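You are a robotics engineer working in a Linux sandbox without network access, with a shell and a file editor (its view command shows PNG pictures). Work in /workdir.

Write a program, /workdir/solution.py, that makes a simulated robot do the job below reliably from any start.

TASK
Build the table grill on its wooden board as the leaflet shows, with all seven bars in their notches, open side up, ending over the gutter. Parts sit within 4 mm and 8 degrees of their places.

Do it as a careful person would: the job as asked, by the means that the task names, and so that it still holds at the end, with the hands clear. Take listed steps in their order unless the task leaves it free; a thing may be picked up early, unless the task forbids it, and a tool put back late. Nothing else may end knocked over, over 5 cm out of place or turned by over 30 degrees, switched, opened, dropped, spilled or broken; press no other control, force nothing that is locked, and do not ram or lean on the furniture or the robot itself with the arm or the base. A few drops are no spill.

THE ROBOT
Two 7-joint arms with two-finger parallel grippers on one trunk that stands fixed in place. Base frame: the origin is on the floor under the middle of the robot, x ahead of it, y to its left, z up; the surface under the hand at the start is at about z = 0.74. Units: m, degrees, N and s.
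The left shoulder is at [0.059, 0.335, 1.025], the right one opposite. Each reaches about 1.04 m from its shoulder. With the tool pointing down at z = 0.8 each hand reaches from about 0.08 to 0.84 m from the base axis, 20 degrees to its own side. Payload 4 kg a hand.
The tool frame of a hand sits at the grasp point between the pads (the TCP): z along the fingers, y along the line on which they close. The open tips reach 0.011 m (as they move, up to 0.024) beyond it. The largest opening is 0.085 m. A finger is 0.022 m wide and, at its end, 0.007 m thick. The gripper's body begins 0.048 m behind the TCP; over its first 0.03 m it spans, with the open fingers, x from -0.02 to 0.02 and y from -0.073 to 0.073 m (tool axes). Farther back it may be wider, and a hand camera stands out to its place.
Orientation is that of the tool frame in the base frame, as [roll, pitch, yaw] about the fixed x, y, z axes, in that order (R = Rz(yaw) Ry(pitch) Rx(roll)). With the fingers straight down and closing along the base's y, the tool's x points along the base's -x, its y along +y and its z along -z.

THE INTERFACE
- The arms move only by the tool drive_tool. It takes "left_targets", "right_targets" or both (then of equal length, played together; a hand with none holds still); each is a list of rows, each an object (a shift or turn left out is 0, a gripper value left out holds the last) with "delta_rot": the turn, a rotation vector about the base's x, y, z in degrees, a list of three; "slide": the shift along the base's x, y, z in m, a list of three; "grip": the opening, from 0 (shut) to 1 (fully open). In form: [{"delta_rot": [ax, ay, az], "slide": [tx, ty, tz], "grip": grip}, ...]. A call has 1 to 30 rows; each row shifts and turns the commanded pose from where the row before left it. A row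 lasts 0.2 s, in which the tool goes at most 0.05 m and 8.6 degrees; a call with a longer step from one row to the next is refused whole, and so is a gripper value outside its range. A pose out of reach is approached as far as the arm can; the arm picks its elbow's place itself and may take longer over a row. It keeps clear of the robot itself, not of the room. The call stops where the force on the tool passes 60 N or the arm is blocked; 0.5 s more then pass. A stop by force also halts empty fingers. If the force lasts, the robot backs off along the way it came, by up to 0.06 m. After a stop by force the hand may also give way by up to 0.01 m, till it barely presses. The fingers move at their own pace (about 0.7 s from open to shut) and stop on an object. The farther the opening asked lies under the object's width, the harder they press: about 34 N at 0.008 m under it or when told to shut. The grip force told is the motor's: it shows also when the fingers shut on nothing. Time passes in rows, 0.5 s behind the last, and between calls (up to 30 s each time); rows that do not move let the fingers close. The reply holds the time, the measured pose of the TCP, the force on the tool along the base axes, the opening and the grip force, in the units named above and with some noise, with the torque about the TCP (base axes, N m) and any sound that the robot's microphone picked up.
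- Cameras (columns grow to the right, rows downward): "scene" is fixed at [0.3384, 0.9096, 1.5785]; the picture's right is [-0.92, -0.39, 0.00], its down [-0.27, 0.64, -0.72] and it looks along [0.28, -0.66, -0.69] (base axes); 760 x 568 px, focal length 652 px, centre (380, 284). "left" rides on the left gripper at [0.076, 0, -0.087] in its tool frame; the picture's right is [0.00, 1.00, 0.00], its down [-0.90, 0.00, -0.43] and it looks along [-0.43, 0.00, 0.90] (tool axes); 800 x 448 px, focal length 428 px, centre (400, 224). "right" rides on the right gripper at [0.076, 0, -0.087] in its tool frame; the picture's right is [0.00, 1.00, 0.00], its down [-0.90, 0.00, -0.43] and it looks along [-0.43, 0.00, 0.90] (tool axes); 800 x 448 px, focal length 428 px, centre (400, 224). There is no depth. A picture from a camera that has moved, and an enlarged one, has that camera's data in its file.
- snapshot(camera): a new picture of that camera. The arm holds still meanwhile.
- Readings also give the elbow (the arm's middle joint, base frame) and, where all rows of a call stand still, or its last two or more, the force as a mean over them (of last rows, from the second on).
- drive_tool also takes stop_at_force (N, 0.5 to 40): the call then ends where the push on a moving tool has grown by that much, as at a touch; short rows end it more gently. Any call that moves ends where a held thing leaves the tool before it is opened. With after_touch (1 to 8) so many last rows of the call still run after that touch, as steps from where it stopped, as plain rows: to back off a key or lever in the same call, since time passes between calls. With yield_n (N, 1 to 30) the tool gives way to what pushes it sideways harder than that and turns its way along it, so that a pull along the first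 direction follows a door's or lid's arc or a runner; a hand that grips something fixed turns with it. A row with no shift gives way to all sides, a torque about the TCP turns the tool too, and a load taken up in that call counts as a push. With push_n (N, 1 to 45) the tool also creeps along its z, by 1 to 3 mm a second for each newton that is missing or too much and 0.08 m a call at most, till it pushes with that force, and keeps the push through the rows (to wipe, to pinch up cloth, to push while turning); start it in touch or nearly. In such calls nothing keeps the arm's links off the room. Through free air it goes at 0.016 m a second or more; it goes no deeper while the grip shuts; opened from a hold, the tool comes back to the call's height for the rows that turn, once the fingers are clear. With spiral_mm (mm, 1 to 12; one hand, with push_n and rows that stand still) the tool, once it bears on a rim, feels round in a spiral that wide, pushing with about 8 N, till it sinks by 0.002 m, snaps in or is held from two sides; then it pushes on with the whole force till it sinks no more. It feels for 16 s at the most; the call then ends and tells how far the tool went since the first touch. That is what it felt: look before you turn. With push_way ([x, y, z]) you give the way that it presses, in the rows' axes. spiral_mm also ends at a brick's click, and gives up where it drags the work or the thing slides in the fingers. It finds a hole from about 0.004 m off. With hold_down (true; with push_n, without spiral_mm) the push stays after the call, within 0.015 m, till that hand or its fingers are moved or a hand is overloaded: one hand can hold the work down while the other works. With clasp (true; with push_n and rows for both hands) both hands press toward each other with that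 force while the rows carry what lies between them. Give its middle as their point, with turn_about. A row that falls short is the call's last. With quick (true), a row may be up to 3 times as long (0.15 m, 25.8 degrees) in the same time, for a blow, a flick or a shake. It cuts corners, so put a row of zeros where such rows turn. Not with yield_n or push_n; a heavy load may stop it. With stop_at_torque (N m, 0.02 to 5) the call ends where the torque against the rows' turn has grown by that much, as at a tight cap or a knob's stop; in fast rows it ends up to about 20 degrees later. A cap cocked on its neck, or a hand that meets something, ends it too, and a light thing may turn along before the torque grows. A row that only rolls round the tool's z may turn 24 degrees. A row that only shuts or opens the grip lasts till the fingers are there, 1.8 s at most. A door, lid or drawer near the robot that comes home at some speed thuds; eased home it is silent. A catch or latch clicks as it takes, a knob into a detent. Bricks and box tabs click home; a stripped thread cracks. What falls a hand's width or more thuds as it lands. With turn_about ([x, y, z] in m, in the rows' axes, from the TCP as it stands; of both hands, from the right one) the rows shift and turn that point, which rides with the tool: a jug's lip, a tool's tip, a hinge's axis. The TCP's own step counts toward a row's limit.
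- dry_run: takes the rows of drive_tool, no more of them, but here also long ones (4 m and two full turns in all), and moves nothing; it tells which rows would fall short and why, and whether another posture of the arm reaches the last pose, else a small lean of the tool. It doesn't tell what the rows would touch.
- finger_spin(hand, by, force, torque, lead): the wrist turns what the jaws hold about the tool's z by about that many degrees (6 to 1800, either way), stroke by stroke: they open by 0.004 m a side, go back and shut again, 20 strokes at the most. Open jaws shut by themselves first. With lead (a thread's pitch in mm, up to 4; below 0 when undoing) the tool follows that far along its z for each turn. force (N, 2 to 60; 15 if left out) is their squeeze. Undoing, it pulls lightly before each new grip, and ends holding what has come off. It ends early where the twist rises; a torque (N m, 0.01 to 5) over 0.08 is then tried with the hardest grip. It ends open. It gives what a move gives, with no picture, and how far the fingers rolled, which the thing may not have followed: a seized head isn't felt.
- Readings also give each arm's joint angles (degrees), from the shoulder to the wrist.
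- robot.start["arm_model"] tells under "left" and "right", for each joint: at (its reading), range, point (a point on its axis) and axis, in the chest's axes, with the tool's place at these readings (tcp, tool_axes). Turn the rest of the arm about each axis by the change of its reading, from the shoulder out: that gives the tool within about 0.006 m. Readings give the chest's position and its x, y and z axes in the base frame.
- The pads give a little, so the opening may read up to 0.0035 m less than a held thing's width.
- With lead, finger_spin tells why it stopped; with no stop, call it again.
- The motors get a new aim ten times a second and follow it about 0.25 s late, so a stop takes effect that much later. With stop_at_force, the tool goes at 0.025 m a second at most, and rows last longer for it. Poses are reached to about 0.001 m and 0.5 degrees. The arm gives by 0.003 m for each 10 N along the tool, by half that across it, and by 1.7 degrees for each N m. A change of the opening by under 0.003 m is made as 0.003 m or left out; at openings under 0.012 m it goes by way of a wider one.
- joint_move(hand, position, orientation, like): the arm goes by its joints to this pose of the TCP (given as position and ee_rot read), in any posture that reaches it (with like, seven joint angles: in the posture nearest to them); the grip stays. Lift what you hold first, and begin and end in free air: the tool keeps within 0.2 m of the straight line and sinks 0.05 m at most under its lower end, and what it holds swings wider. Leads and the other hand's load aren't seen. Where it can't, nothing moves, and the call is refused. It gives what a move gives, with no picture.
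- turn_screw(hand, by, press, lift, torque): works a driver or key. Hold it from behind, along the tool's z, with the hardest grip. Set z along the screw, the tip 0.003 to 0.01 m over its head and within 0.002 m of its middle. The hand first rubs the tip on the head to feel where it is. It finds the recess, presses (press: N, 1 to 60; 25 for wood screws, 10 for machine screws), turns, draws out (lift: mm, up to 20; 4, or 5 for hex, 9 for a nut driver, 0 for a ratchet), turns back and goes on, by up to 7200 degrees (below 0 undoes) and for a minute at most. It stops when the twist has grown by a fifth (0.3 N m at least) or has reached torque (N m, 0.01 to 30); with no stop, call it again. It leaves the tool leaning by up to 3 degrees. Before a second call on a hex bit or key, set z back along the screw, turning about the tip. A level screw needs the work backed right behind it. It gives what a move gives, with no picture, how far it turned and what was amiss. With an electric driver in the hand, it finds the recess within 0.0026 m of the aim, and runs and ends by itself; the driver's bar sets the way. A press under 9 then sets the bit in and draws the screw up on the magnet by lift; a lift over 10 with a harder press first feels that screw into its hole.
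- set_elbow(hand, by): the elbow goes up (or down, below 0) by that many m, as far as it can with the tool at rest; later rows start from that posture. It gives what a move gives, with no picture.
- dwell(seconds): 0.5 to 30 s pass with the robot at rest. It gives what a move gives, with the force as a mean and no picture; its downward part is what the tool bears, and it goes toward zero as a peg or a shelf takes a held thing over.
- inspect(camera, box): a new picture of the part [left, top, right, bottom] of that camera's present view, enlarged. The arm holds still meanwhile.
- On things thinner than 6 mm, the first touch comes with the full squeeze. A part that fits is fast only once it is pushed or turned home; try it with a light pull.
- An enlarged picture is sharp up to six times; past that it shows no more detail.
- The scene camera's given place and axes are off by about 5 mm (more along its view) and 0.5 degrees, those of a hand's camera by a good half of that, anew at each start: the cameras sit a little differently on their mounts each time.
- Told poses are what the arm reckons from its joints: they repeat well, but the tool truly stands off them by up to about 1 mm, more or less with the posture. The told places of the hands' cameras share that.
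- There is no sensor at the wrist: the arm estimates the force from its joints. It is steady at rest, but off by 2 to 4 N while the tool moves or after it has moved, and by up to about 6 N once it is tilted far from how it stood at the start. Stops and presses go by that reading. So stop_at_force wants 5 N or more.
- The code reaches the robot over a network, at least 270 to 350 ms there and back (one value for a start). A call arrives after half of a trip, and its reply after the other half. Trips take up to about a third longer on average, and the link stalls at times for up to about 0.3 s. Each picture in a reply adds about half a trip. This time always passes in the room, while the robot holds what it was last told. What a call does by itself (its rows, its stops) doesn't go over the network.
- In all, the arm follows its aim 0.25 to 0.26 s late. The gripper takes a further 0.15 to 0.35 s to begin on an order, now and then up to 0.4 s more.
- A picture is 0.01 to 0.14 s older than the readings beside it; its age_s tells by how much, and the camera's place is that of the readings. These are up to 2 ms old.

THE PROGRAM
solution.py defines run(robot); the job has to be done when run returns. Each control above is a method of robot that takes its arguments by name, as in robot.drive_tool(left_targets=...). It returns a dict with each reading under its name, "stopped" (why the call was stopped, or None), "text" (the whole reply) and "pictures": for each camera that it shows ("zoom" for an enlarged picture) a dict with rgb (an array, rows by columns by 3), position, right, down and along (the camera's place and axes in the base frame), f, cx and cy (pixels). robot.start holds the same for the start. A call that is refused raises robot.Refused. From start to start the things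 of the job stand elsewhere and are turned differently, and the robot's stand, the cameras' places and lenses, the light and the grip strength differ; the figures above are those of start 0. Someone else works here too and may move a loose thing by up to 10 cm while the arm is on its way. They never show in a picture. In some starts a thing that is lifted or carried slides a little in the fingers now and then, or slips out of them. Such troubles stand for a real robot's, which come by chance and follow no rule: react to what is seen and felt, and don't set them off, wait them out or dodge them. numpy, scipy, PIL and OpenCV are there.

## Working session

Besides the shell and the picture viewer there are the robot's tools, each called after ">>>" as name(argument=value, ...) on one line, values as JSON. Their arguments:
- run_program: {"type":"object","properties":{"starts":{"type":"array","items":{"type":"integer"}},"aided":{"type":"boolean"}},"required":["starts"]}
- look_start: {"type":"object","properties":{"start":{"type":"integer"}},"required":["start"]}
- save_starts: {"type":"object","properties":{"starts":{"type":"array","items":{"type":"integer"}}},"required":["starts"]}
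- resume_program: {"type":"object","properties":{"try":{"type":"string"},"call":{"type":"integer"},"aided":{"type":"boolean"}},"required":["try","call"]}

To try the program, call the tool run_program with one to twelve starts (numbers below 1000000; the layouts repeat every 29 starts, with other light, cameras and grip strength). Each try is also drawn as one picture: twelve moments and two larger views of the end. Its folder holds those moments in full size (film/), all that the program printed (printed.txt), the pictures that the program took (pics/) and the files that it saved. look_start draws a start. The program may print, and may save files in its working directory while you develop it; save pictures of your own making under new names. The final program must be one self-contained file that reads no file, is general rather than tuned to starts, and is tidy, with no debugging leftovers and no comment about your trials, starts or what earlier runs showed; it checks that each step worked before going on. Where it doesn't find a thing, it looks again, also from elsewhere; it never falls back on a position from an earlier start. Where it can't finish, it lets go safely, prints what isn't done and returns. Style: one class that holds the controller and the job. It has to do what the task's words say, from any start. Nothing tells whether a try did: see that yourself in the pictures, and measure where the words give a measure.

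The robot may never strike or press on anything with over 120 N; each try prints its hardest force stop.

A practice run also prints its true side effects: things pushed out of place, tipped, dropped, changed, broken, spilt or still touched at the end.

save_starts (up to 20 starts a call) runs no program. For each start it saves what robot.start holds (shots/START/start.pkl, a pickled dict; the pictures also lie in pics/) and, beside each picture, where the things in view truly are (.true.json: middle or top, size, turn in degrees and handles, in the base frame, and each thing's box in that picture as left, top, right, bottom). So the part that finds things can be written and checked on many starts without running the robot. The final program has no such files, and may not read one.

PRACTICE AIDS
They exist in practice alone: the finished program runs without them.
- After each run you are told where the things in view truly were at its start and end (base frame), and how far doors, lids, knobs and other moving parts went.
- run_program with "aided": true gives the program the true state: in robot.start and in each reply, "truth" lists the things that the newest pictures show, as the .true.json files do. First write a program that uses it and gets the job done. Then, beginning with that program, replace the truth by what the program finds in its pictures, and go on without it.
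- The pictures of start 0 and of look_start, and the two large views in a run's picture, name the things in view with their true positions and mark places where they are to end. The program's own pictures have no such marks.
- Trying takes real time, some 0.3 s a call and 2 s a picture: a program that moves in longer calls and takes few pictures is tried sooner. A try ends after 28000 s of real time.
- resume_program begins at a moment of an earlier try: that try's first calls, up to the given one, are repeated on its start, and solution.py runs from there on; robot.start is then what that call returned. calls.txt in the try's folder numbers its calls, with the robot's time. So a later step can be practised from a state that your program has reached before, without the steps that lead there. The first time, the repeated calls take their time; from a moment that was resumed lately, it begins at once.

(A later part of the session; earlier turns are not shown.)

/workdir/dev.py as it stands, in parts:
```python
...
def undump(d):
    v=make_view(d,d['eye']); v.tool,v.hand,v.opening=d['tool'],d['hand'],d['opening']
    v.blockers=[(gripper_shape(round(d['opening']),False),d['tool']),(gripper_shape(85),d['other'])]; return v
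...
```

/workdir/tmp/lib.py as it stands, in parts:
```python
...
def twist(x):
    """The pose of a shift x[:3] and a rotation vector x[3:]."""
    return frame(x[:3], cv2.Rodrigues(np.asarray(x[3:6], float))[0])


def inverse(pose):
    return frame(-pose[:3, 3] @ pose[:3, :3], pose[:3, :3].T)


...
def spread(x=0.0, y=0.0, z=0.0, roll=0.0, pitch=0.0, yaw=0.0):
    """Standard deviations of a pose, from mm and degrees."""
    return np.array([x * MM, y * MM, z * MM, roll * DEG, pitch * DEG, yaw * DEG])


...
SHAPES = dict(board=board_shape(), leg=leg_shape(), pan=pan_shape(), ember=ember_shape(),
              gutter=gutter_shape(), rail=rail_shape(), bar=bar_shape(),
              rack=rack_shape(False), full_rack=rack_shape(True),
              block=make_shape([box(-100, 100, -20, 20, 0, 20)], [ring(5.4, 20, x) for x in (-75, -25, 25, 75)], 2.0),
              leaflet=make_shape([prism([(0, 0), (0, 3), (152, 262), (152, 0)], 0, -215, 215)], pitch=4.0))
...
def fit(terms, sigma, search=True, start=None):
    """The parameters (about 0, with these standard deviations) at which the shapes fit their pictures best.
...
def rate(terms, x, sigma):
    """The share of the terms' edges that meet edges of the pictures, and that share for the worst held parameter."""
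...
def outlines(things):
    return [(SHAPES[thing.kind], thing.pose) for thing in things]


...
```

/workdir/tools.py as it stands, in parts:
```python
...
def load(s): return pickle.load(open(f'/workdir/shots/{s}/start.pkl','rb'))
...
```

View /workdir/tmp/m1.png

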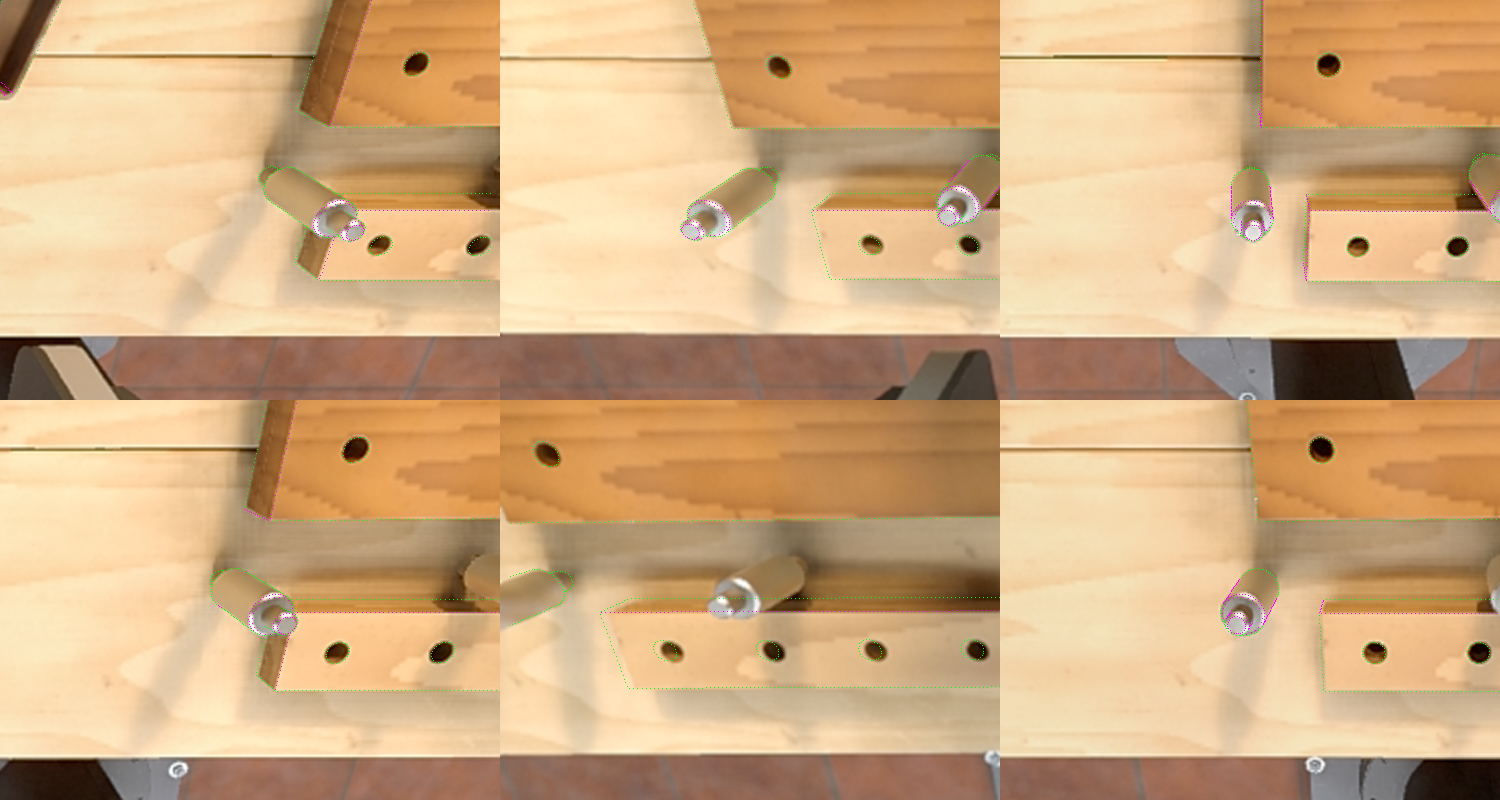

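```bash
cd /workdir && awk '$1>505 && $1<530' runs/017_start61/log.txt | grep -E "drive|SURVEY" | cut -c1-170 | head -12; awk '$2>505 && $2<530' runs/017_start61/calls.txt | tr '\n' ';'; cat > tmp/t26.py <<'E'
from dev import *
import json
for r in sorted(glob.glob('runs/01[67]_start*')):
    for n in range(1,9):
        if not os.path.exists(r+'/s%02d.pkl'%n): break
        S=SimpleNamespace(**pickle.load(open(r+'/s%02d.pkl'%n,'rb'))); out=[]
        if n>3: continue
        for i,d in enumerate(S.views):
            v=undump(d); T=[t for t in S.things if t.kind in('board','block','pan','ember')]
            terms=[(v,SHAPES[t.kind],lambda x,p=inverse(v.eye)@t.pose:twist(x)@p,outlines([o for o in S.things if o is not t])) for t in T]
            s=spread(3,3); x=fit(terms,s); q=rate(terms,x,s)[0]
            if q>.4 and np.linalg.norm(x)>.0025: out.append('%d%s(%.1f %.1f)%s'%(i,d['hand'][0],*x[:2]*1e3,np.round(d['tool'][:2,3],2)))
        if out: print(r[5:],n,*out)
E
./py tmp/t26.py
```

```text
 506.1      drive l [688.6 136.1 969.3|-170.6 -17.4 17.1] n4 err (-0.3 0.5 -0.2|-0.3 0.0 -0.0) w 85.1 F [-0.6  0.5  0.2]    
 506.1   SURVEY
 513.8     drive l [540.0 329.4 1055.3|-179.8 -0.1 0.0] n8 err (0.0 -0.6 0.3|0.2 -0.1 0.0) w 85.1 F [-0.5  0.1  1.1]    
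 513.8     drive r [540.1 -230.1 1054.5|-179.9 -0.1 0.2] n14 err (0.1 -0.1 -0.5|0.1 -0.1 0.2) w 85.1 F [-0.8 -0.2  1.6]  q [  7  25  -8  72   3  82 -14]  
 517.5     drive l [669.9 329.6 1055.1|179.9 -32.1 0.1] n5 err (-0.1 -0.4 0.1|-0.1 -0.1 0.0) w 85.1 F [-1.1  0.6  1. ]    
 517.5     drive r [669.8 -209.6 1055.6|-180.0 -31.8 0.0] n5 err (-0.2 0.4 0.6|0.0 0.2 0.0) w 85.1 F [0.2 0.8 1.2]    
 522.0     drive l [669.7 50.0 1054.6|179.9 -32.1 0.1] n8 err (-0.3 -0.0 -0.4|-0.1 -0.1 0.0) w 85.1 F [0.5 1.  0.8]    
 522.0     drive r [669.8 -511.0 1053.6|-179.9 -32.2 -0.1] n9 err (-0.2 -1.0 -1.4|0.1 -0.2 -0.0) w 85.1 F [1.1 1.6 0.8]  q [-31  26 -13  81  -8  43  25]  
 525.6     drive l [540.2 49.9 1054.9|-179.9 -0.1 -0.1] n5 err (0.2 -0.1 -0.1|0.1 -0.1 -0.1) w 85.1 F [1.2 0.2 0.4]    
 525.6     drive r [539.8 -510.0 1056.4|179.9 0.0 0.2] n5 err (-0.2 0.0 1.4|-0.1 -0.0 0.2) w 85.1 F [-2.8  0.6  1.7]    
230 506.1 s drive_tool;231 506.4 s snapshot;232 513.8 s drive_tool;233 514.2 s snapshot;234 515.0 s snapshot;235 517.5 s drive_tool;236 517.9 s snapshot;237 518.6 s snapshot;238 522.0 s drive_tool;239 522.4 s snapshot;240 523.1 s snapshot;241 525.6 s drive_tool;242 526.0 s snapshot;243 526.7 s snapshot;016_start32 2 2l(-1.1 -7.0)[0.72 0.42]
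016_start36 1 3r(-1.2 2.5)[ 0.72 -0.12]
017_start58 1 1r(2.9 -0.8)[ 0.59 -0.14]
017_start60 1 3r(1.0 3.5)[ 0.72 -0.12]
017_start60 2 3r(0.5 3.4)[ 0.72 -0.12] 5r(-1.7 3.3)[ 0.72 -0.42]
017_start61 2 1r(2.8 0.4)[ 0.54 -0.23]
017_start61 3 1r(2.6 -0.0)[ 0.54 -0.23]
```

```bash
cd /workdir && wc -l src/*.py && cat src/p0_head.py src/p1_shapes.py
```

```text
   74 src/p0_head.py
  214 src/p1_shapes.py
  241 src/p2_vision.py
  294 src/p3_find.py
  307 src/p4_arms.py
  632 src/p5_job.py
 1762 total
"""Builds the table grill: legs, fire pan, ember pan, gutter, rails and bars, in the leaflet's order.

Every part is known by its shape. The hand cameras find the parts by colour and fit the shapes to
the pictures' edges, on the table, in the hand and in their seats. Poses are 4 x 4 matrices in the
base frame (m); shapes are given in mm.
"""
import itertools
from contextlib import suppress
from functools import lru_cache
from types import SimpleNamespace

import cv2
import numpy as np
from scipy.spatial import ConvexHull
from scipy.spatial.transform import Rotation

MM = 0.001
DEG = np.pi / 180
TABLE = 0.74
UP = np.array([0.0, 0.0, 1.0])
HANDS = ("left", "right")
RANDOM = np.random.default_rng(0)


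# ---------------------------------------------------------------- poses

def frame(position=(0, 0, 0), axes=np.eye(3)):
    pose = np.eye(4)
    pose[:3, :3], pose[:3, 3] = axes, position
    return pose


def shift(x=0.0, y=0.0, z=0.0):
    return frame((x, y, z))


def turn(axes, degrees):
    return frame(axes=Rotation.from_euler(axes, degrees, degrees=True).as_matrix())


def twist(x):
    """The pose of a shift x[:3] and a rotation vector x[3:]."""
    return frame(x[:3], cv2.Rodrigues(np.asarray(x[3:6], float))[0])


def inverse(pose):
    return frame(-pose[:3, 3] @ pose[:3, :3], pose[:3, :3].T)


def carry(pose, points):
    return np.asarray(points) @ pose[:3, :3].T + pose[:3, 3]


def unit(vector):
    vector = np.asarray(vector, float)
    return vector / np.maximum(np.linalg.norm(vector, axis=-1, keepdims=True), 1e-12)


def heading(pose):
    return np.degrees(np.arctan2(pose[1, 0], pose[0, 0]))


def rotation_between(a, b):
    """The rotation vector (degrees, base axes) that turns pose a into pose b."""
    return Rotation.from_matrix(b[:3, :3] @ a[:3, :3].T).as_rotvec(degrees=True)


def spread(x=0.0, y=0.0, z=0.0, roll=0.0, pitch=0.0, yaw=0.0):
    """Standard deviations of a pose, from mm and degrees."""
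    return np.array([x * MM, y * MM, z * MM, roll * DEG, pitch * DEG, yaw * DEG])


LEVEL, ON_SIDE, UPSIDE_DOWN, LYING = np.eye(4), turn("x", 90), turn("x", 180), turn("y", 90)


# ---------------------------------------------------------------- shapes

def box(x0, x1, y0, y1, z0, z1):
    return np.array(list(itertools.product((x0, x1), (y0, y1), (z0, z1))), float)


def prism(outline, axis, low, high):
    return np.array([np.insert(np.array(point, float), axis, end) for point in outline for end in (low, high)])


def ring(radius, z, x=0.0, y=0.0, count=24):
    angles = np.arange(count) * 2 * np.pi / count
    return np.c_[x + radius * np.cos(angles), y + radius * np.sin(angles), np.full(count, z)]


def lathe(*profile):
    return np.vstack([ring(radius, z) for radius, z in profile])


def mirrored(pieces, axis):
    return pieces + [piece * np.where(np.arange(3) == axis, -1, 1) for piece in pieces]


def tray(length, width, height, wall, radius):
    """An open box with a rounded rim: its four walls, and its floor and round corners."""
    arc = np.linspace(0, np.pi, 9)
    section = np.vstack([[(-wall, 0), (-0.8, 0), (0, 0.8)],
                         np.c_[wall / 2 * (np.cos(arc) - 1), height + wall / 2 * (np.sin(arc) - 1)]])
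    x, y = length / 2 - radius, width / 2 - radius
    corner = np.vstack([np.c_[(x, y) + np.outer(section[:, 0] + radius, (np.cos(a), np.sin(a))), section[:, 1]]
                        for a in arc[:5:2]])
    walls = mirrored([prism(section + (width / 2, 0), 0, -x, x)], 1) + mirrored([prism(section + (length / 2, 0), 1, -y, y)], 0)
    floor = box(wall - length / 2, length / 2 - wall, wall - width / 2, width / 2 - wall, 0, wall)
    return walls, mirrored(mirrored([corner], 0), 1) + [floor]


def faces_and_edges(corners):
    """The planes of a convex piece, and its edges as (start, end, the two faces' normals)."""
    hull = ConvexHull(corners)
    planes = hull.equations
    edges = []
    for i, neighbours in enumerate(hull.neighbors):
        for j in neighbours[neighbours > i]:
            if planes[i, :3] @ planes[j, :3] < 0.9999:
                a, b = corners[np.intersect1d(hull.simplices[i], hull.simplices[j])]
                edges.append((a, b, planes[[i, j], :3]))
    return planes[np.unique(planes.round(5) + 0.0, axis=0, return_index=True)[1]], edges


def depth_outside(planes, points):
    """How far points lie outside the nearest of some convex pieces (below 0 inside)."""
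    flat = np.reshape(points, (-1, 3)).T
    return np.min([(piece[:, :3] @ flat + piece[:, 3:]).max(0) for piece in planes], axis=0).reshape(np.shape(points)[:-1])


def make_shape(pieces, marks=(), pitch=1.5, fillers=()):
    """A shape with points along its edges, from convex pieces, outlines drawn on it (anticlockwise) and
    convex fillers, whose edges don't show."""
    hulls = [faces_and_edges(piece * MM) for piece in pieces]
    pieces = list(pieces) + list(fillers)
    planes = [faces_and_edges(piece * MM)[0] for piece in pieces]
    lines = [(a * MM, b * MM, np.tile(unit(np.cross(mark[1] - mark[0], mark[2] - mark[1])), (2, 1)))
             for mark in marks for a, b in zip(mark, np.roll(mark, 1, 0))]
    points, tangents, normals = [], [], []
    for a, b, pair in [edge for hull in hulls for edge in hull[1]] + lines:
        count = max(1, round(np.linalg.norm(b - a) / (pitch * MM)))
        points.append(a + np.outer((np.arange(count) + 0.5) / count, b - a))
        tangents.append(np.tile(unit(b - a), (count, 1)))
        normals.append(np.tile(pair, (count, 1, 1)))
    edges = np.repeat(np.arange(len(points)), list(map(len, points)))
    points, tangents, normals = map(np.concatenate, (points, tangents, normals))
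    outward = unit(normals.sum(1))
    across = np.cross(tangents, outward)
    angles = (np.arange(24) + 0.37) * np.pi / 12
    probes = points[:, None] + 0.3 * MM * (np.cos(angles)[:, None] * outward[:, None]
                                          + np.sin(angles)[:, None] * across[:, None])
    free = (depth_outside(planes, probes) > 0).sum(1)
    bend = np.einsum("ij,ij->i", normals[:, 0], normals[:, 1])
    drawn, rounded = bend > 0.99999, (bend > 0.9) & (bend <= 0.99999)
    keep = drawn | np.where(rounded, free >= 11, (free > 3) & (np.abs(free - 12) > 1))
    corners = np.vstack(pieces) * MM
    inner = RANDOM.uniform(corners.min(0), corners.max(0), (10000, 3))
    inner = inner[depth_outside(planes, inner) < 0]
    return SimpleNamespace(inner=inner, probes=np.vstack([points[keep][::2], inner[:40]]),
                           planes=planes, pieces=[piece * MM for piece in pieces],
                           hull=corners[ConvexHull(corners).vertices], low=corners.min(0), high=corners.max(0),
                           points=points[keep], edges=edges[keep], tangents=tangents[keep], normals=normals[keep],
                           outward=outward[keep], rounded=rounded[keep], drawn=drawn[keep],
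                           hollow=((free < 12) & ~rounded)[keep])


HOLES = [(x, y) for x in (-105, 105) for y in (-60, 60)]
NOTCHES = [33 * k for k in range(-3, 4)]


def board_shape():
    return make_shape([box(-135, 135, -90, 90, 0, 24)], [ring(5.4, 24, x, y) for x, y in HOLES], 2.0)


def leg_shape():
    pin = lathe((5, 20), (5, 30.8), (3.8, 32))
    return make_shape([lathe((8.5, -20), (9.5, -19), (9.5, 19), (8.5, 20))] + mirrored([pin], 2))


def pan_shape():
    """The fire pan: its back wall lies towards +y, the gutter's hooks towards -y."""
    outer = [(77.5, 38), (50.6, 38), (50.6, 45.5), (52.5, 50), (77.5, 50)]
    inner = [(-45.4, 38), (45.4, 38), (45.4, 45.5), (43.5, 50), (-43.5, 50), (-45.4, 45.5)]
    side = mirrored([prism(outer, 0, 122.5, 125)], 1) + [
        prism(inner, 0, 122.5, 125), box(122.5, 125, -77.5, 77.5, 0, 38), box(87, 90, -30, 30, 3, 8),
        box(70, 86.3, -109.2, -80, 24.3, 26.7), box(70, 86.3, -111.8, -109.2, 24.3, 37.5), box(114.2, 116.6, -99.8, -80, 24, 38)]
    pieces = [box(-122.5, 122.5, -77.5, 77.5, 0, 3), box(-125, 125, 77.5, 80, 0, 79.6), box(-125, 125, -80, -77.5, 0, 50)]
    return make_shape(pieces + mirrored(side, 0) + mirrored([box(-60, 60, 44, 47, 3, 8)], 1),
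                      [ring(6, 3, x, y) for x, y in HOLES], 2.0)


def ember_shape():
    stripes = [np.array([(x - 2, -26, 3), (x + 2, -26, 3), (x + 2, 26, 3), (x - 2, 26, 3)], float)
               for x in 16.5 * np.arange(-4, 5)]
    walls, fillers = tray(170, 84, 24, 3, 5)
    return make_shape(walls, stripes, 2.0, fillers)


def gutter_shape():
    walls, fillers = tray(222, 26, 20, 2.5, 4)
    return make_shape(walls, (), 1.5, fillers)


def tray_solid(length, width, height, wall):
    x, y = length / 2, width / 2
    return make_shape([box(-x, x, -y, y, 0, wall)] + mirrored([box(-x, x, y - wall, y, 0, height)], 1)
                      + mirrored([box(x - wall, x, -y, y, 0, height)], 0), pitch=2.0)


def rail_shape():
    body = prism([(-118, 0), (118, 0), (121, 4), (121, 26), (-121, 26), (-121, 4)], 1, -2, 2)
    teeth = [prism([(x + 4.5, 26), (x + 28.5, 26), (x + 22.5, 35), (x + 10.5, 35)], 1, -2, 2) for x in NOTCHES[:-1]]
    end = [prism([(103.5, 26), (121, 26), (121, 35), (109.5, 35)], 1, -2, 2), box(121, 132, -2, 2, 8, 20)]
    return make_shape([body] + teeth + mirrored(end, 0), pitch=1.2)


def rack_shape(full):
    posts = [box(62, 78, -21, 21, 8, 24)] + mirrored([box(62, 78, 27, 41, 8, 24)], 1)
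    rails = mirrored([piece / MM + (0, 24, 8) for piece in rail_shape().pieces], 1)
    return make_shape([box(-80, 80, -42, 42, 0, 8)] + mirrored(posts, 0) + rails * full, pitch=3.0)


def bar_shape():
    side = [prism([(4, 0), (8, 6), (6, 6.6), (3.2, 2)], 0, -82, 82),
            prism([(8, 6), (8, 16), (6, 16), (6, 6.6)], 0, -82, 82)]
    return make_shape([prism([(-4, 0), (4, 0), (3.2, 2), (-3.2, 2)], 0, -82, 82)] + mirrored(side, 1), pitch=1.2)


SHAPES = dict(board=board_shape(), leg=leg_shape(), pan=pan_shape(), ember=ember_shape(),
              gutter=gutter_shape(), rail=rail_shape(), bar=bar_shape(),
              rack=rack_shape(False), full_rack=rack_shape(True),
              block=make_shape([box(-100, 100, -20, 20, 0, 20)], [ring(5.4, 20, x) for x in (-75, -25, 25, 75)], 2.0),
              leaflet=make_shape([prism([(0, 0), (0, 3), (152, 262), (152, 0)], 0, -215, 215)], pitch=4.0))
SOLIDS = dict(SHAPES, ember=tray_solid(170, 84, 24, 3), gutter=tray_solid(222, 26, 20, 2.5),
              bar=make_shape([SHAPES["bar"].hull / MM]),
              leg=make_shape([np.vstack([ring(radius, z * way, count=8) for way in (-1, 1)])
                              for radius, z in ((9.5, 20), (5, 32))]))


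def middle_of(kind, pose):
    return carry(pose, (SHAPES[kind].low + SHAPES[kind].high) / 2)


def tip_reach(opening):
    """How far (mm) the fingertips lie beyond the TCP at this opening (mm)."""
    return np.sqrt(57.5 ** 2 - (opening / 2 - 5.7) ** 2) - 33


@lru_cache(None)
def gripper_shape(opening, whole=True):
    """The room that a hand (or only its fingers) takes at this opening (mm), in its tool frame."""
    y, tip = opening / 2, tip_reach(opening)
    knuckle = prism([(y + 2, tip - 6), (y + 10, tip - 6), (y + 13, tip - 10), (y + 31.5, tip - 48), (y + 2, tip - 48)],
                    0, -8, 8)
    swing = 0.8 * (1 - opening / 85) - 0.12
    joint = np.array([30.6 + 31.7 * np.cos(swing), -83.6 + 31.7 * np.sin(swing)])
    links = prism([(y + 2, tip - 38), (y + 14, tip - 38), (y + 31.5, tip - 48), joint + (5, 5), joint + (7, -2), joint + (3, -7),
                   (36, -92), (8, -92), (8, -70)], 0, -14, 14)
    inner = prism([(y + 2, tip - 38), (y + 14, tip - 38), (y + 14, tip - 48), (24, -80), (8, -80), (8, -70)], 0, -20, 20)
    body = [box(-36, 36, -42, 42, -100, -70), box(-59, -30, -18, 18, -122, -82), box(36, 98, -24, 24, -116, -82),
            box(30, 78, -46, 46, -200, -134), np.vstack([ring(50, -100, count=8), ring(50, -350, count=8)])]
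    return make_shape(mirrored([box(-11, 11, y, y + 8, tip - 37.5, tip), knuckle, links, inner], 1) + body * whole, pitch=4.0)


@lru_cache(None)
def pads_shape(opening):
    """The two finger pads as the hand's camera sees them, and what hides them in part."""
    y, tip = opening / 2 + 0.1, tip_reach(opening)
    outline = [(11, tip - 37.2)] + [(7 + 4 * np.cos(a), tip - 4 + 4 * np.sin(a)) for a in np.linspace(0, np.pi / 2, 5)]
    plate = prism(outline + [(-x, z) for x, z in outline], 1, y, y + 6.6)
    backs = [np.array([(11, a, tip - 37.2), (11, b, tip - 37.2), (11, b, tip - 4), (11, a, tip - 4)])
             for a, b in ((y + 1.45, y + 6.6), (-y - 6.6, -y - 1.45))]
    cover = [box(-7, 7, y + 1.5, y + 13, tip - 50, tip - 6), box(-20, 20, y + 1, y + 32, tip - 60, tip - 38.5)]
    return make_shape(mirrored([plate], 1), backs, 1.0), make_shape(mirrored(cover, 1), pitch=9.0)


def gap(shape, pose, other, place, most=0.03):
    """About how far two shapes stand apart (below 0 where they overlap), but no more than most."""
    least = most
    for a, b, relative in ((shape, other, inverse(place) @ pose), (other, shape, inverse(pose) @ place)):
        hull = carry(relative, a.hull)
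        if (hull.min(0) > b.high + least).any() or (hull.max(0) < b.low - least).any():
            return least
        points = carry(relative, a.probes)
        points = points[((points > b.low - most) & (points < b.high + most)).all(1)]
        if len(points):
            least = min(least, depth_outside(b.planes, points).min())
    return least
```

```bash
cd /workdir && cat src/p2_vision.py
```

```text
# ---------------------------------------------------------------- fitting shapes to pictures

BINS = 12
DISTANCES = np.array([0, 0.75, 1.25, 1.75, 2.25, 2.75, 3.5, 4.5, 5.5, 7, 9.5, 13, 18, 26, 40, 80])
RANKS = np.abs(np.arange(256)[:, None] / 4 - DISTANCES).argmin(1).astype(np.uint8)


def make_view(picture, eye):
    """A picture with its camera's pose, its gradients and the distances to its edges, by direction.

    A byte holds the ranks among DISTANCES of two distances: to any edge, and to a strong one.
    """
    smooth = cv2.GaussianBlur(picture["rgb"].astype(np.float32), (0, 0), 0.9)
    gx, gy = (cv2.Sobel(smooth, cv2.CV_32F, *order, scale=0.125) for order in ((1, 0), (0, 1)))
    xx, yy, xy = (gx * gx).mean(2), (gy * gy).mean(2), (gx * gy).mean(2)
    size, angle = np.sqrt(np.hypot(xx - yy, 2 * xy)), 0.5 * np.arctan2(2 * xy, xx - yy)
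    faint = np.maximum(0.02 * (cv2.GaussianBlur(smooth.mean(2), (0, 0), 3) + 25), 2.5 * np.median(size))
    scaled = np.minimum(100 * size / faint, 20000)
    dx, dy = ((scaled * part(angle)).astype(np.int16) for part in (np.cos, np.sin))
    distances = np.zeros((BINS,) + size.shape, np.uint8)
    for digit, low, high in ((1, 90, 140), (16, 220, 300)):
        edges = cv2.Canny(dx, dy, low, high, L2gradient=True) > 0
        for k in range(BINS):
            along = np.abs((angle / np.pi * BINS - k + BINS / 2) % BINS - BINS / 2) < 1.2
            distance = cv2.distanceTransform((~(edges & along)).astype(np.uint8), cv2.DIST_L2, 3)
            distances[k] += digit * cv2.LUT(np.minimum(distance * 4, 255).astype(np.uint8), RANKS)
    distances[:, [0, -1]] = distances[..., [0, -1]] = 255
    gx, gy, faint = ((64 * image).astype(np.int16) for image in (gx, gy, faint))
    return SimpleNamespace(rgb=picture["rgb"], eye=eye, f=picture["f"], gx=gx, gy=gy, faint=faint,
                           centre=np.array([picture["cx"], picture["cy"]]) - 0.5, distances=distances,
                           size=np.array(size.shape[::-1]), blockers=[], news=np.broadcast_to(True, distances.shape))


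def project(view, points):
    """The pixels of points that are given in the camera's frame."""
    return view.centre + view.f * points[..., :2] / np.maximum(points[..., 2:], 0.01)


def sample(image, pixels):
    columns, rows = np.moveaxis(pixels, -1, 0).astype(np.float32)
    return cv2.remap(image, columns, rows, cv2.INTER_LINEAR, borderMode=cv2.BORDER_REPLICATE).astype(np.float32)


def nearness(blur, strong):
    """For each byte of distances how near (0 to 1) an edge is, with this share for strong edges."""
    near = np.exp(-0.5 * (DISTANCES / blur) ** 2) * (DISTANCES < 80)
    return (strong * near[:, None] + (1 - strong) * near).ravel().astype(np.float32)


def hidden(points, shape, pose):
    """Which points (camera frame) lie behind the shape at this pose (camera frame)."""
    back = inverse(pose)
    eye = back[:3, 3]
    rays = points @ back[:3, :3].T
    covered = np.zeros(len(points), bool)
    with np.errstate(divide="ignore", invalid="ignore"):
        a, b = (shape.low - eye) / rays, (shape.high - eye) / rays
        near = np.flatnonzero(np.minimum(a, b).max(1).clip(0) <= np.maximum(a, b).min(1).clip(None, 1))
        for planes in shape.planes if len(near) else ():
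            slope = rays[near] @ planes[:, :3].T + 1e-12
            meet = -(planes[:, :3] @ eye + planes[:, 3]) / slope
            covered[near] |= np.where(slope < 0, meet, 0).max(1) < np.where(slope > 0, meet, 1).min(1).clip(None, 1)
    return covered


def visible_edges(view, shape, pose, blockers):
    """The shape's edge points that show in the view, their normals in the picture and their weights.

    The shape's pose is in the camera's frame; blockers are (shape, pose in the base frame).
    """
    points = carry(pose, shape.points)
    facing = np.einsum("ijk,ik->ij", shape.normals @ pose[:3, :3].T, unit(points)) < 0
    outline = (facing[:, 0] != facing[:, 1]) & ~shape.hollow
    pixels = project(view, points)
    index = np.flatnonzero((outline | (facing.any(1) & ~shape.rounded)) & (points[:, 2] > 0.03)
                           & ((pixels > 4) & (pixels < view.size - 5)).all(1))
    lifted = carry(pose, shape.points[index] + 0.4 * MM * shape.outward[index])
    covered = hidden(lifted, shape, pose)
    for other, place in list(blockers) + view.blockers:
        covered |= hidden(lifted, other, inverse(view.eye) @ place)
    index = index[~covered]
    along = project(view, points[index] + MM * shape.tangents[index] @ pose[:3, :3].T) - pixels[index]
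    length = np.linalg.norm(along, axis=1) * points[index, 2] / (view.f * MM)
    weights = np.where(outline | shape.drawn, 1.0, np.where(shape.hollow, 0.25, 0.5))[index] * length.clip(0, 1)
    return index, unit(along)[:, ::-1] * (1, -1), weights


def linearise(term, x, free):
    """A term's visible edge points at the parameters x: where they show and how they move with x."""
    view, shape, place, blockers = term
    pose = place(x)
    index, normals, weights = visible_edges(view, shape, pose, blockers)
    points = carry(pose, shape.points[index])
    pixels = project(view, points)
    steps = np.eye(len(x))[free] * 1e-4
    slopes = np.stack([project(view, carry(place(x + step), shape.points[index])) - pixels for step in steps], -1) / 1e-4
    bins = np.round(np.arctan2(normals[:, 1], normals[:, 0]) / np.pi * BINS).astype(int) % BINS
    scale = view.f * MM / points[:, 2]
    noise = np.hypot(0.5, 0.15 * scale)
    shared = np.bincount(shape.edges[index], weights)[shape.edges[index]] * (0.1 + 0.06 * scale ** 2)
    return SimpleNamespace(view=view, pixels=pixels, normals=normals, slopes=slopes, bins=bins, scale=scale, noise=noise,
                           weights=weights, trust=weights / (4 * noise ** 2 + shared),
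                           across=np.einsum("ij,ijk->ik", normals, slopes))


def visible_lines(terms, x, free):
    return [edges for edges in (linearise(term, x, free) for term in terms) if len(edges.weights) >= 8]


def votes(lines):
    """Each edge point's share in fixing each of the parameters."""
    pull = np.concatenate([(edges.across * (edges.weights / edges.scale)[:, None]) ** 2 for edges in lines]) + 1e-15
    return np.split(pull / pull.sum(0), np.cumsum([len(edges.weights) for edges in lines])[:-1])


def edge_match(edges, pixels, pick=slice(None), blur=0.0):
    """How well (0 to 1) each of the picked edge points meets a picture's edge, were it at these pixels."""
    width, height = edges.view.size
    spots = np.rint(pixels).astype(np.int32)
    flat = (edges.bins[pick] * height + spots[..., 1].clip(0, height - 1)) * width + spots[..., 0].clip(0, width - 1)
    return nearness(max(blur, 1.1, 0.35 * edges.scale.mean()), 0.4)[edges.view.distances.ravel()[flat]]


def coarse_search(lines, offset, sigma):
    """The step of the parameters that brings most edge points onto edges, by ever narrower random trials."""
    shares = [np.cumsum(share.mean(1)) for share in votes(lines)]
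    picks = [np.searchsorted(share, np.arange(0.5, 400 * share[-1]) / 400) for share in shares]
    sway = np.sqrt(np.mean(np.concatenate([(edges.slopes * sigma / edges.scale[:, None, None]) ** 2 for edges in lines]).sum(1), axis=0))
    width = np.linalg.norm(sway)
    steps = np.vstack([np.zeros(len(sigma)), RANDOM.normal(size=(1500, len(sigma))) * sigma - offset])
    while True:
        width *= 0.55
        score = -0.004 * (((steps + offset) / sigma) ** 2).sum(1)
        for edges, pick in zip(lines, picks):
            moved = edges.pixels[pick] + (steps @ edges.slopes[pick].reshape(-1, len(sigma)).T).reshape(len(steps), len(pick), 2)
            score += edge_match(edges, moved, pick, 0.4 * width * edges.scale.mean()).sum(1) / 400
        best = steps[np.argsort(-score)[:40]]
        if width <= 0.7:
            return best[0]
        jump = np.minimum(0.5 * width / (sway + 1e-9), 0.6) * sigma
        noise = RANDOM.normal(size=(600, len(sigma))) * (RANDOM.random((600, len(sigma))) < 0.6)
        steps = np.vstack([best, np.repeat(best, 15, 0) + noise * jump])


def edge_offsets(edges):
    """For each edge point the distances (pixels) to the edges across it, and how clear each of them is."""
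    view = edges.view
    reach = np.arange(-7, 7.1, 0.5)
    line = edges.pixels[:, None] + reach[:, None] * edges.normals[:, None]
    along = edges.normals[:, None, ::-1] * (1, -1)
    gx, gy = (sum(sample(image, line + k * along) for k in (-1.5, 0, 1.5)) / 3 for image in (view.gx, view.gy))
    nx, ny = edges.normals[:, 0, None, None], edges.normals[:, 1, None, None]
    across, lengthwise = (np.sqrt((part ** 2).mean(2)) for part in (gx * nx + gy * ny, gx * ny - gy * nx))
    before, here, after = across[:, :-2], across[:, 1:-1], across[:, 2:]
    peak = (here > before) & (here >= after) & (here > 2 * lengthwise[:, 1:-1])
    strength = (here / sample(view.faint, line[:, 1:-1])) ** 2
    offsets = reach[1:-1] + np.where(peak, 0.25 * (before - after) / np.minimum(before - 2 * here + after, -1e-9), 0)
    return offsets, peak * strength / (strength + 3)


def fit(terms, sigma, search=True, start=None):
    """The parameters (about 0, with these standard deviations) at which the shapes fit their pictures best.

    A term is (view, shape, function from the parameters to the shape's pose in the camera's frame, blockers).
    """
    free = np.flatnonzero(sigma)
    x, prior = np.zeros(len(sigma)) if start is None else start.copy(), sigma[free]
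    for stage in ("coarse", "coarse", "fine", "fine")[0 if search else 2:]:
        lines = visible_lines(terms, x, free)
        if not lines:
            break
        if stage == "coarse":
            x[free] += coarse_search(lines, x[free], prior)
            continue
        offsets, clear = map(np.concatenate, zip(*map(edge_offsets, lines)))
        slopes, noise, trust = map(np.concatenate, zip(*((edges.across, edges.noise, edges.trust) for edges in lines)))
        step = np.zeros(len(free))
        for slack in (2.0, 1.6, 1.3, 1.0, 1.0, 1.0):
            gaps = offsets - (slopes @ step)[:, None]
            belief = clear * np.exp(-0.5 * (gaps / (slack * noise[:, None])) ** 2)
            belief *= (trust / (belief.sum(1) + 0.15))[:, None]
            system = slopes.T * belief.sum(1) @ slopes + np.diag(prior ** -2)
            step = np.linalg.solve(system, slopes.T @ (belief * offsets).sum(1) - x[free] / prior ** 2)
        x[free] += step
    return x


def rate(terms, x, sigma):
    """The share of the terms' edges that meet edges of the pictures, and that share for the worst held parameter."""
    lines = visible_lines(terms, x, np.flatnonzero(sigma))
    if not lines:
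        return 0.0, 0.0
    shares = sum(edge_match(edges, edges.pixels) @ share for edges, share in zip(lines, votes(lines)))
    return shares.mean(), shares.min()


def fit_pose(views, shape, pose, sigma, blockers=(), pivot=None, search=True):
    """Fits a shape's pose; sigma holds along and about the axes of the frame pivot (else the shape's own)."""
    pivot = pose if pivot is None else pivot
    rest = inverse(pivot) @ pose
    terms = [(view, shape, lambda x, seen=inverse(view.eye) @ pivot: seen @ twist(x) @ rest, blockers)
             for view in views]
    x = fit(terms, sigma, search)
    quality, weakest = rate(terms, x, sigma)
    return SimpleNamespace(pose=pivot @ twist(x) @ rest, quality=quality, weakest=weakest, step=x)


def fit_on_grill(views, bases, shape, pose, sigmas, pivot, blockers, held, fresh):
    """Fits a part together with the errors of a near and a far view, which the grill's bases reveal.

    A held part rides with the first view, whose error is nearly known unless it is fresh. Of the ever wider
    sigmas, a wider one counts only if it fits clearly better. Gives the part's pose and the first view's error.
    """
    centres = [frame(pivot[:3, 3]), views[1].eye]

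    def error(x, k):
        return centres[k] @ twist(x[6 + 6 * k:12 + 6 * k]) @ inverse(centres[k])

    def part(x):
        return (error(x, 0) if held else LEVEL) @ pivot @ twist(x[:6]) @ inverse(pivot) @ pose

    def seen(x, k):
        return inverse(error(x, k) @ views[k].eye)

    errors = np.r_[np.zeros(6), spread(1.3, 1.3, 0.8, 0.25, 0.25, 0.3) * (1 if fresh else 0.3),
                   spread(1.5, 1.5, 1.5, 0.35, 0.35, 0.35), 1.5 * MM]
    near, far = (errors * (np.arange(19) // 6 == k) for k in (1, 2))
    grill = [[(view, base, lambda x, k=k, place=place: seen(x, k) @ place,
               [(shape, pose)] + [other for other in blockers if other[1] is not place]) for base, place in bases]
             for k, view in enumerate(views)]
    own = [(view, shape, lambda x, k=k: shift(z=k * x[18]) @ seen(x, k) @ part(x), blockers) for k, view in enumerate(views)]
    start, best = fit(grill[0] + own[1:] * held, near, fresh, fit(grill[1], far)), None
    sigmas = [np.r_[sigma, np.zeros(13)] for sigma in sigmas]
    for sigma in sigmas:
        x = fit(grill[0] + grill[1] + own, sigma + errors, False, fit(own, sigma, True, start))
        quality, weakest = rate(own, x, sigmas[0])
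        if best is None or quality > best.quality + 0.2:
            best = SimpleNamespace(pose=part(x), quality=quality, weakest=weakest, step=x, error=error(x, 0),
                                   far_error=error(x, 1), base_quality=rate(grill[1], x, far)[0])
    return best
```

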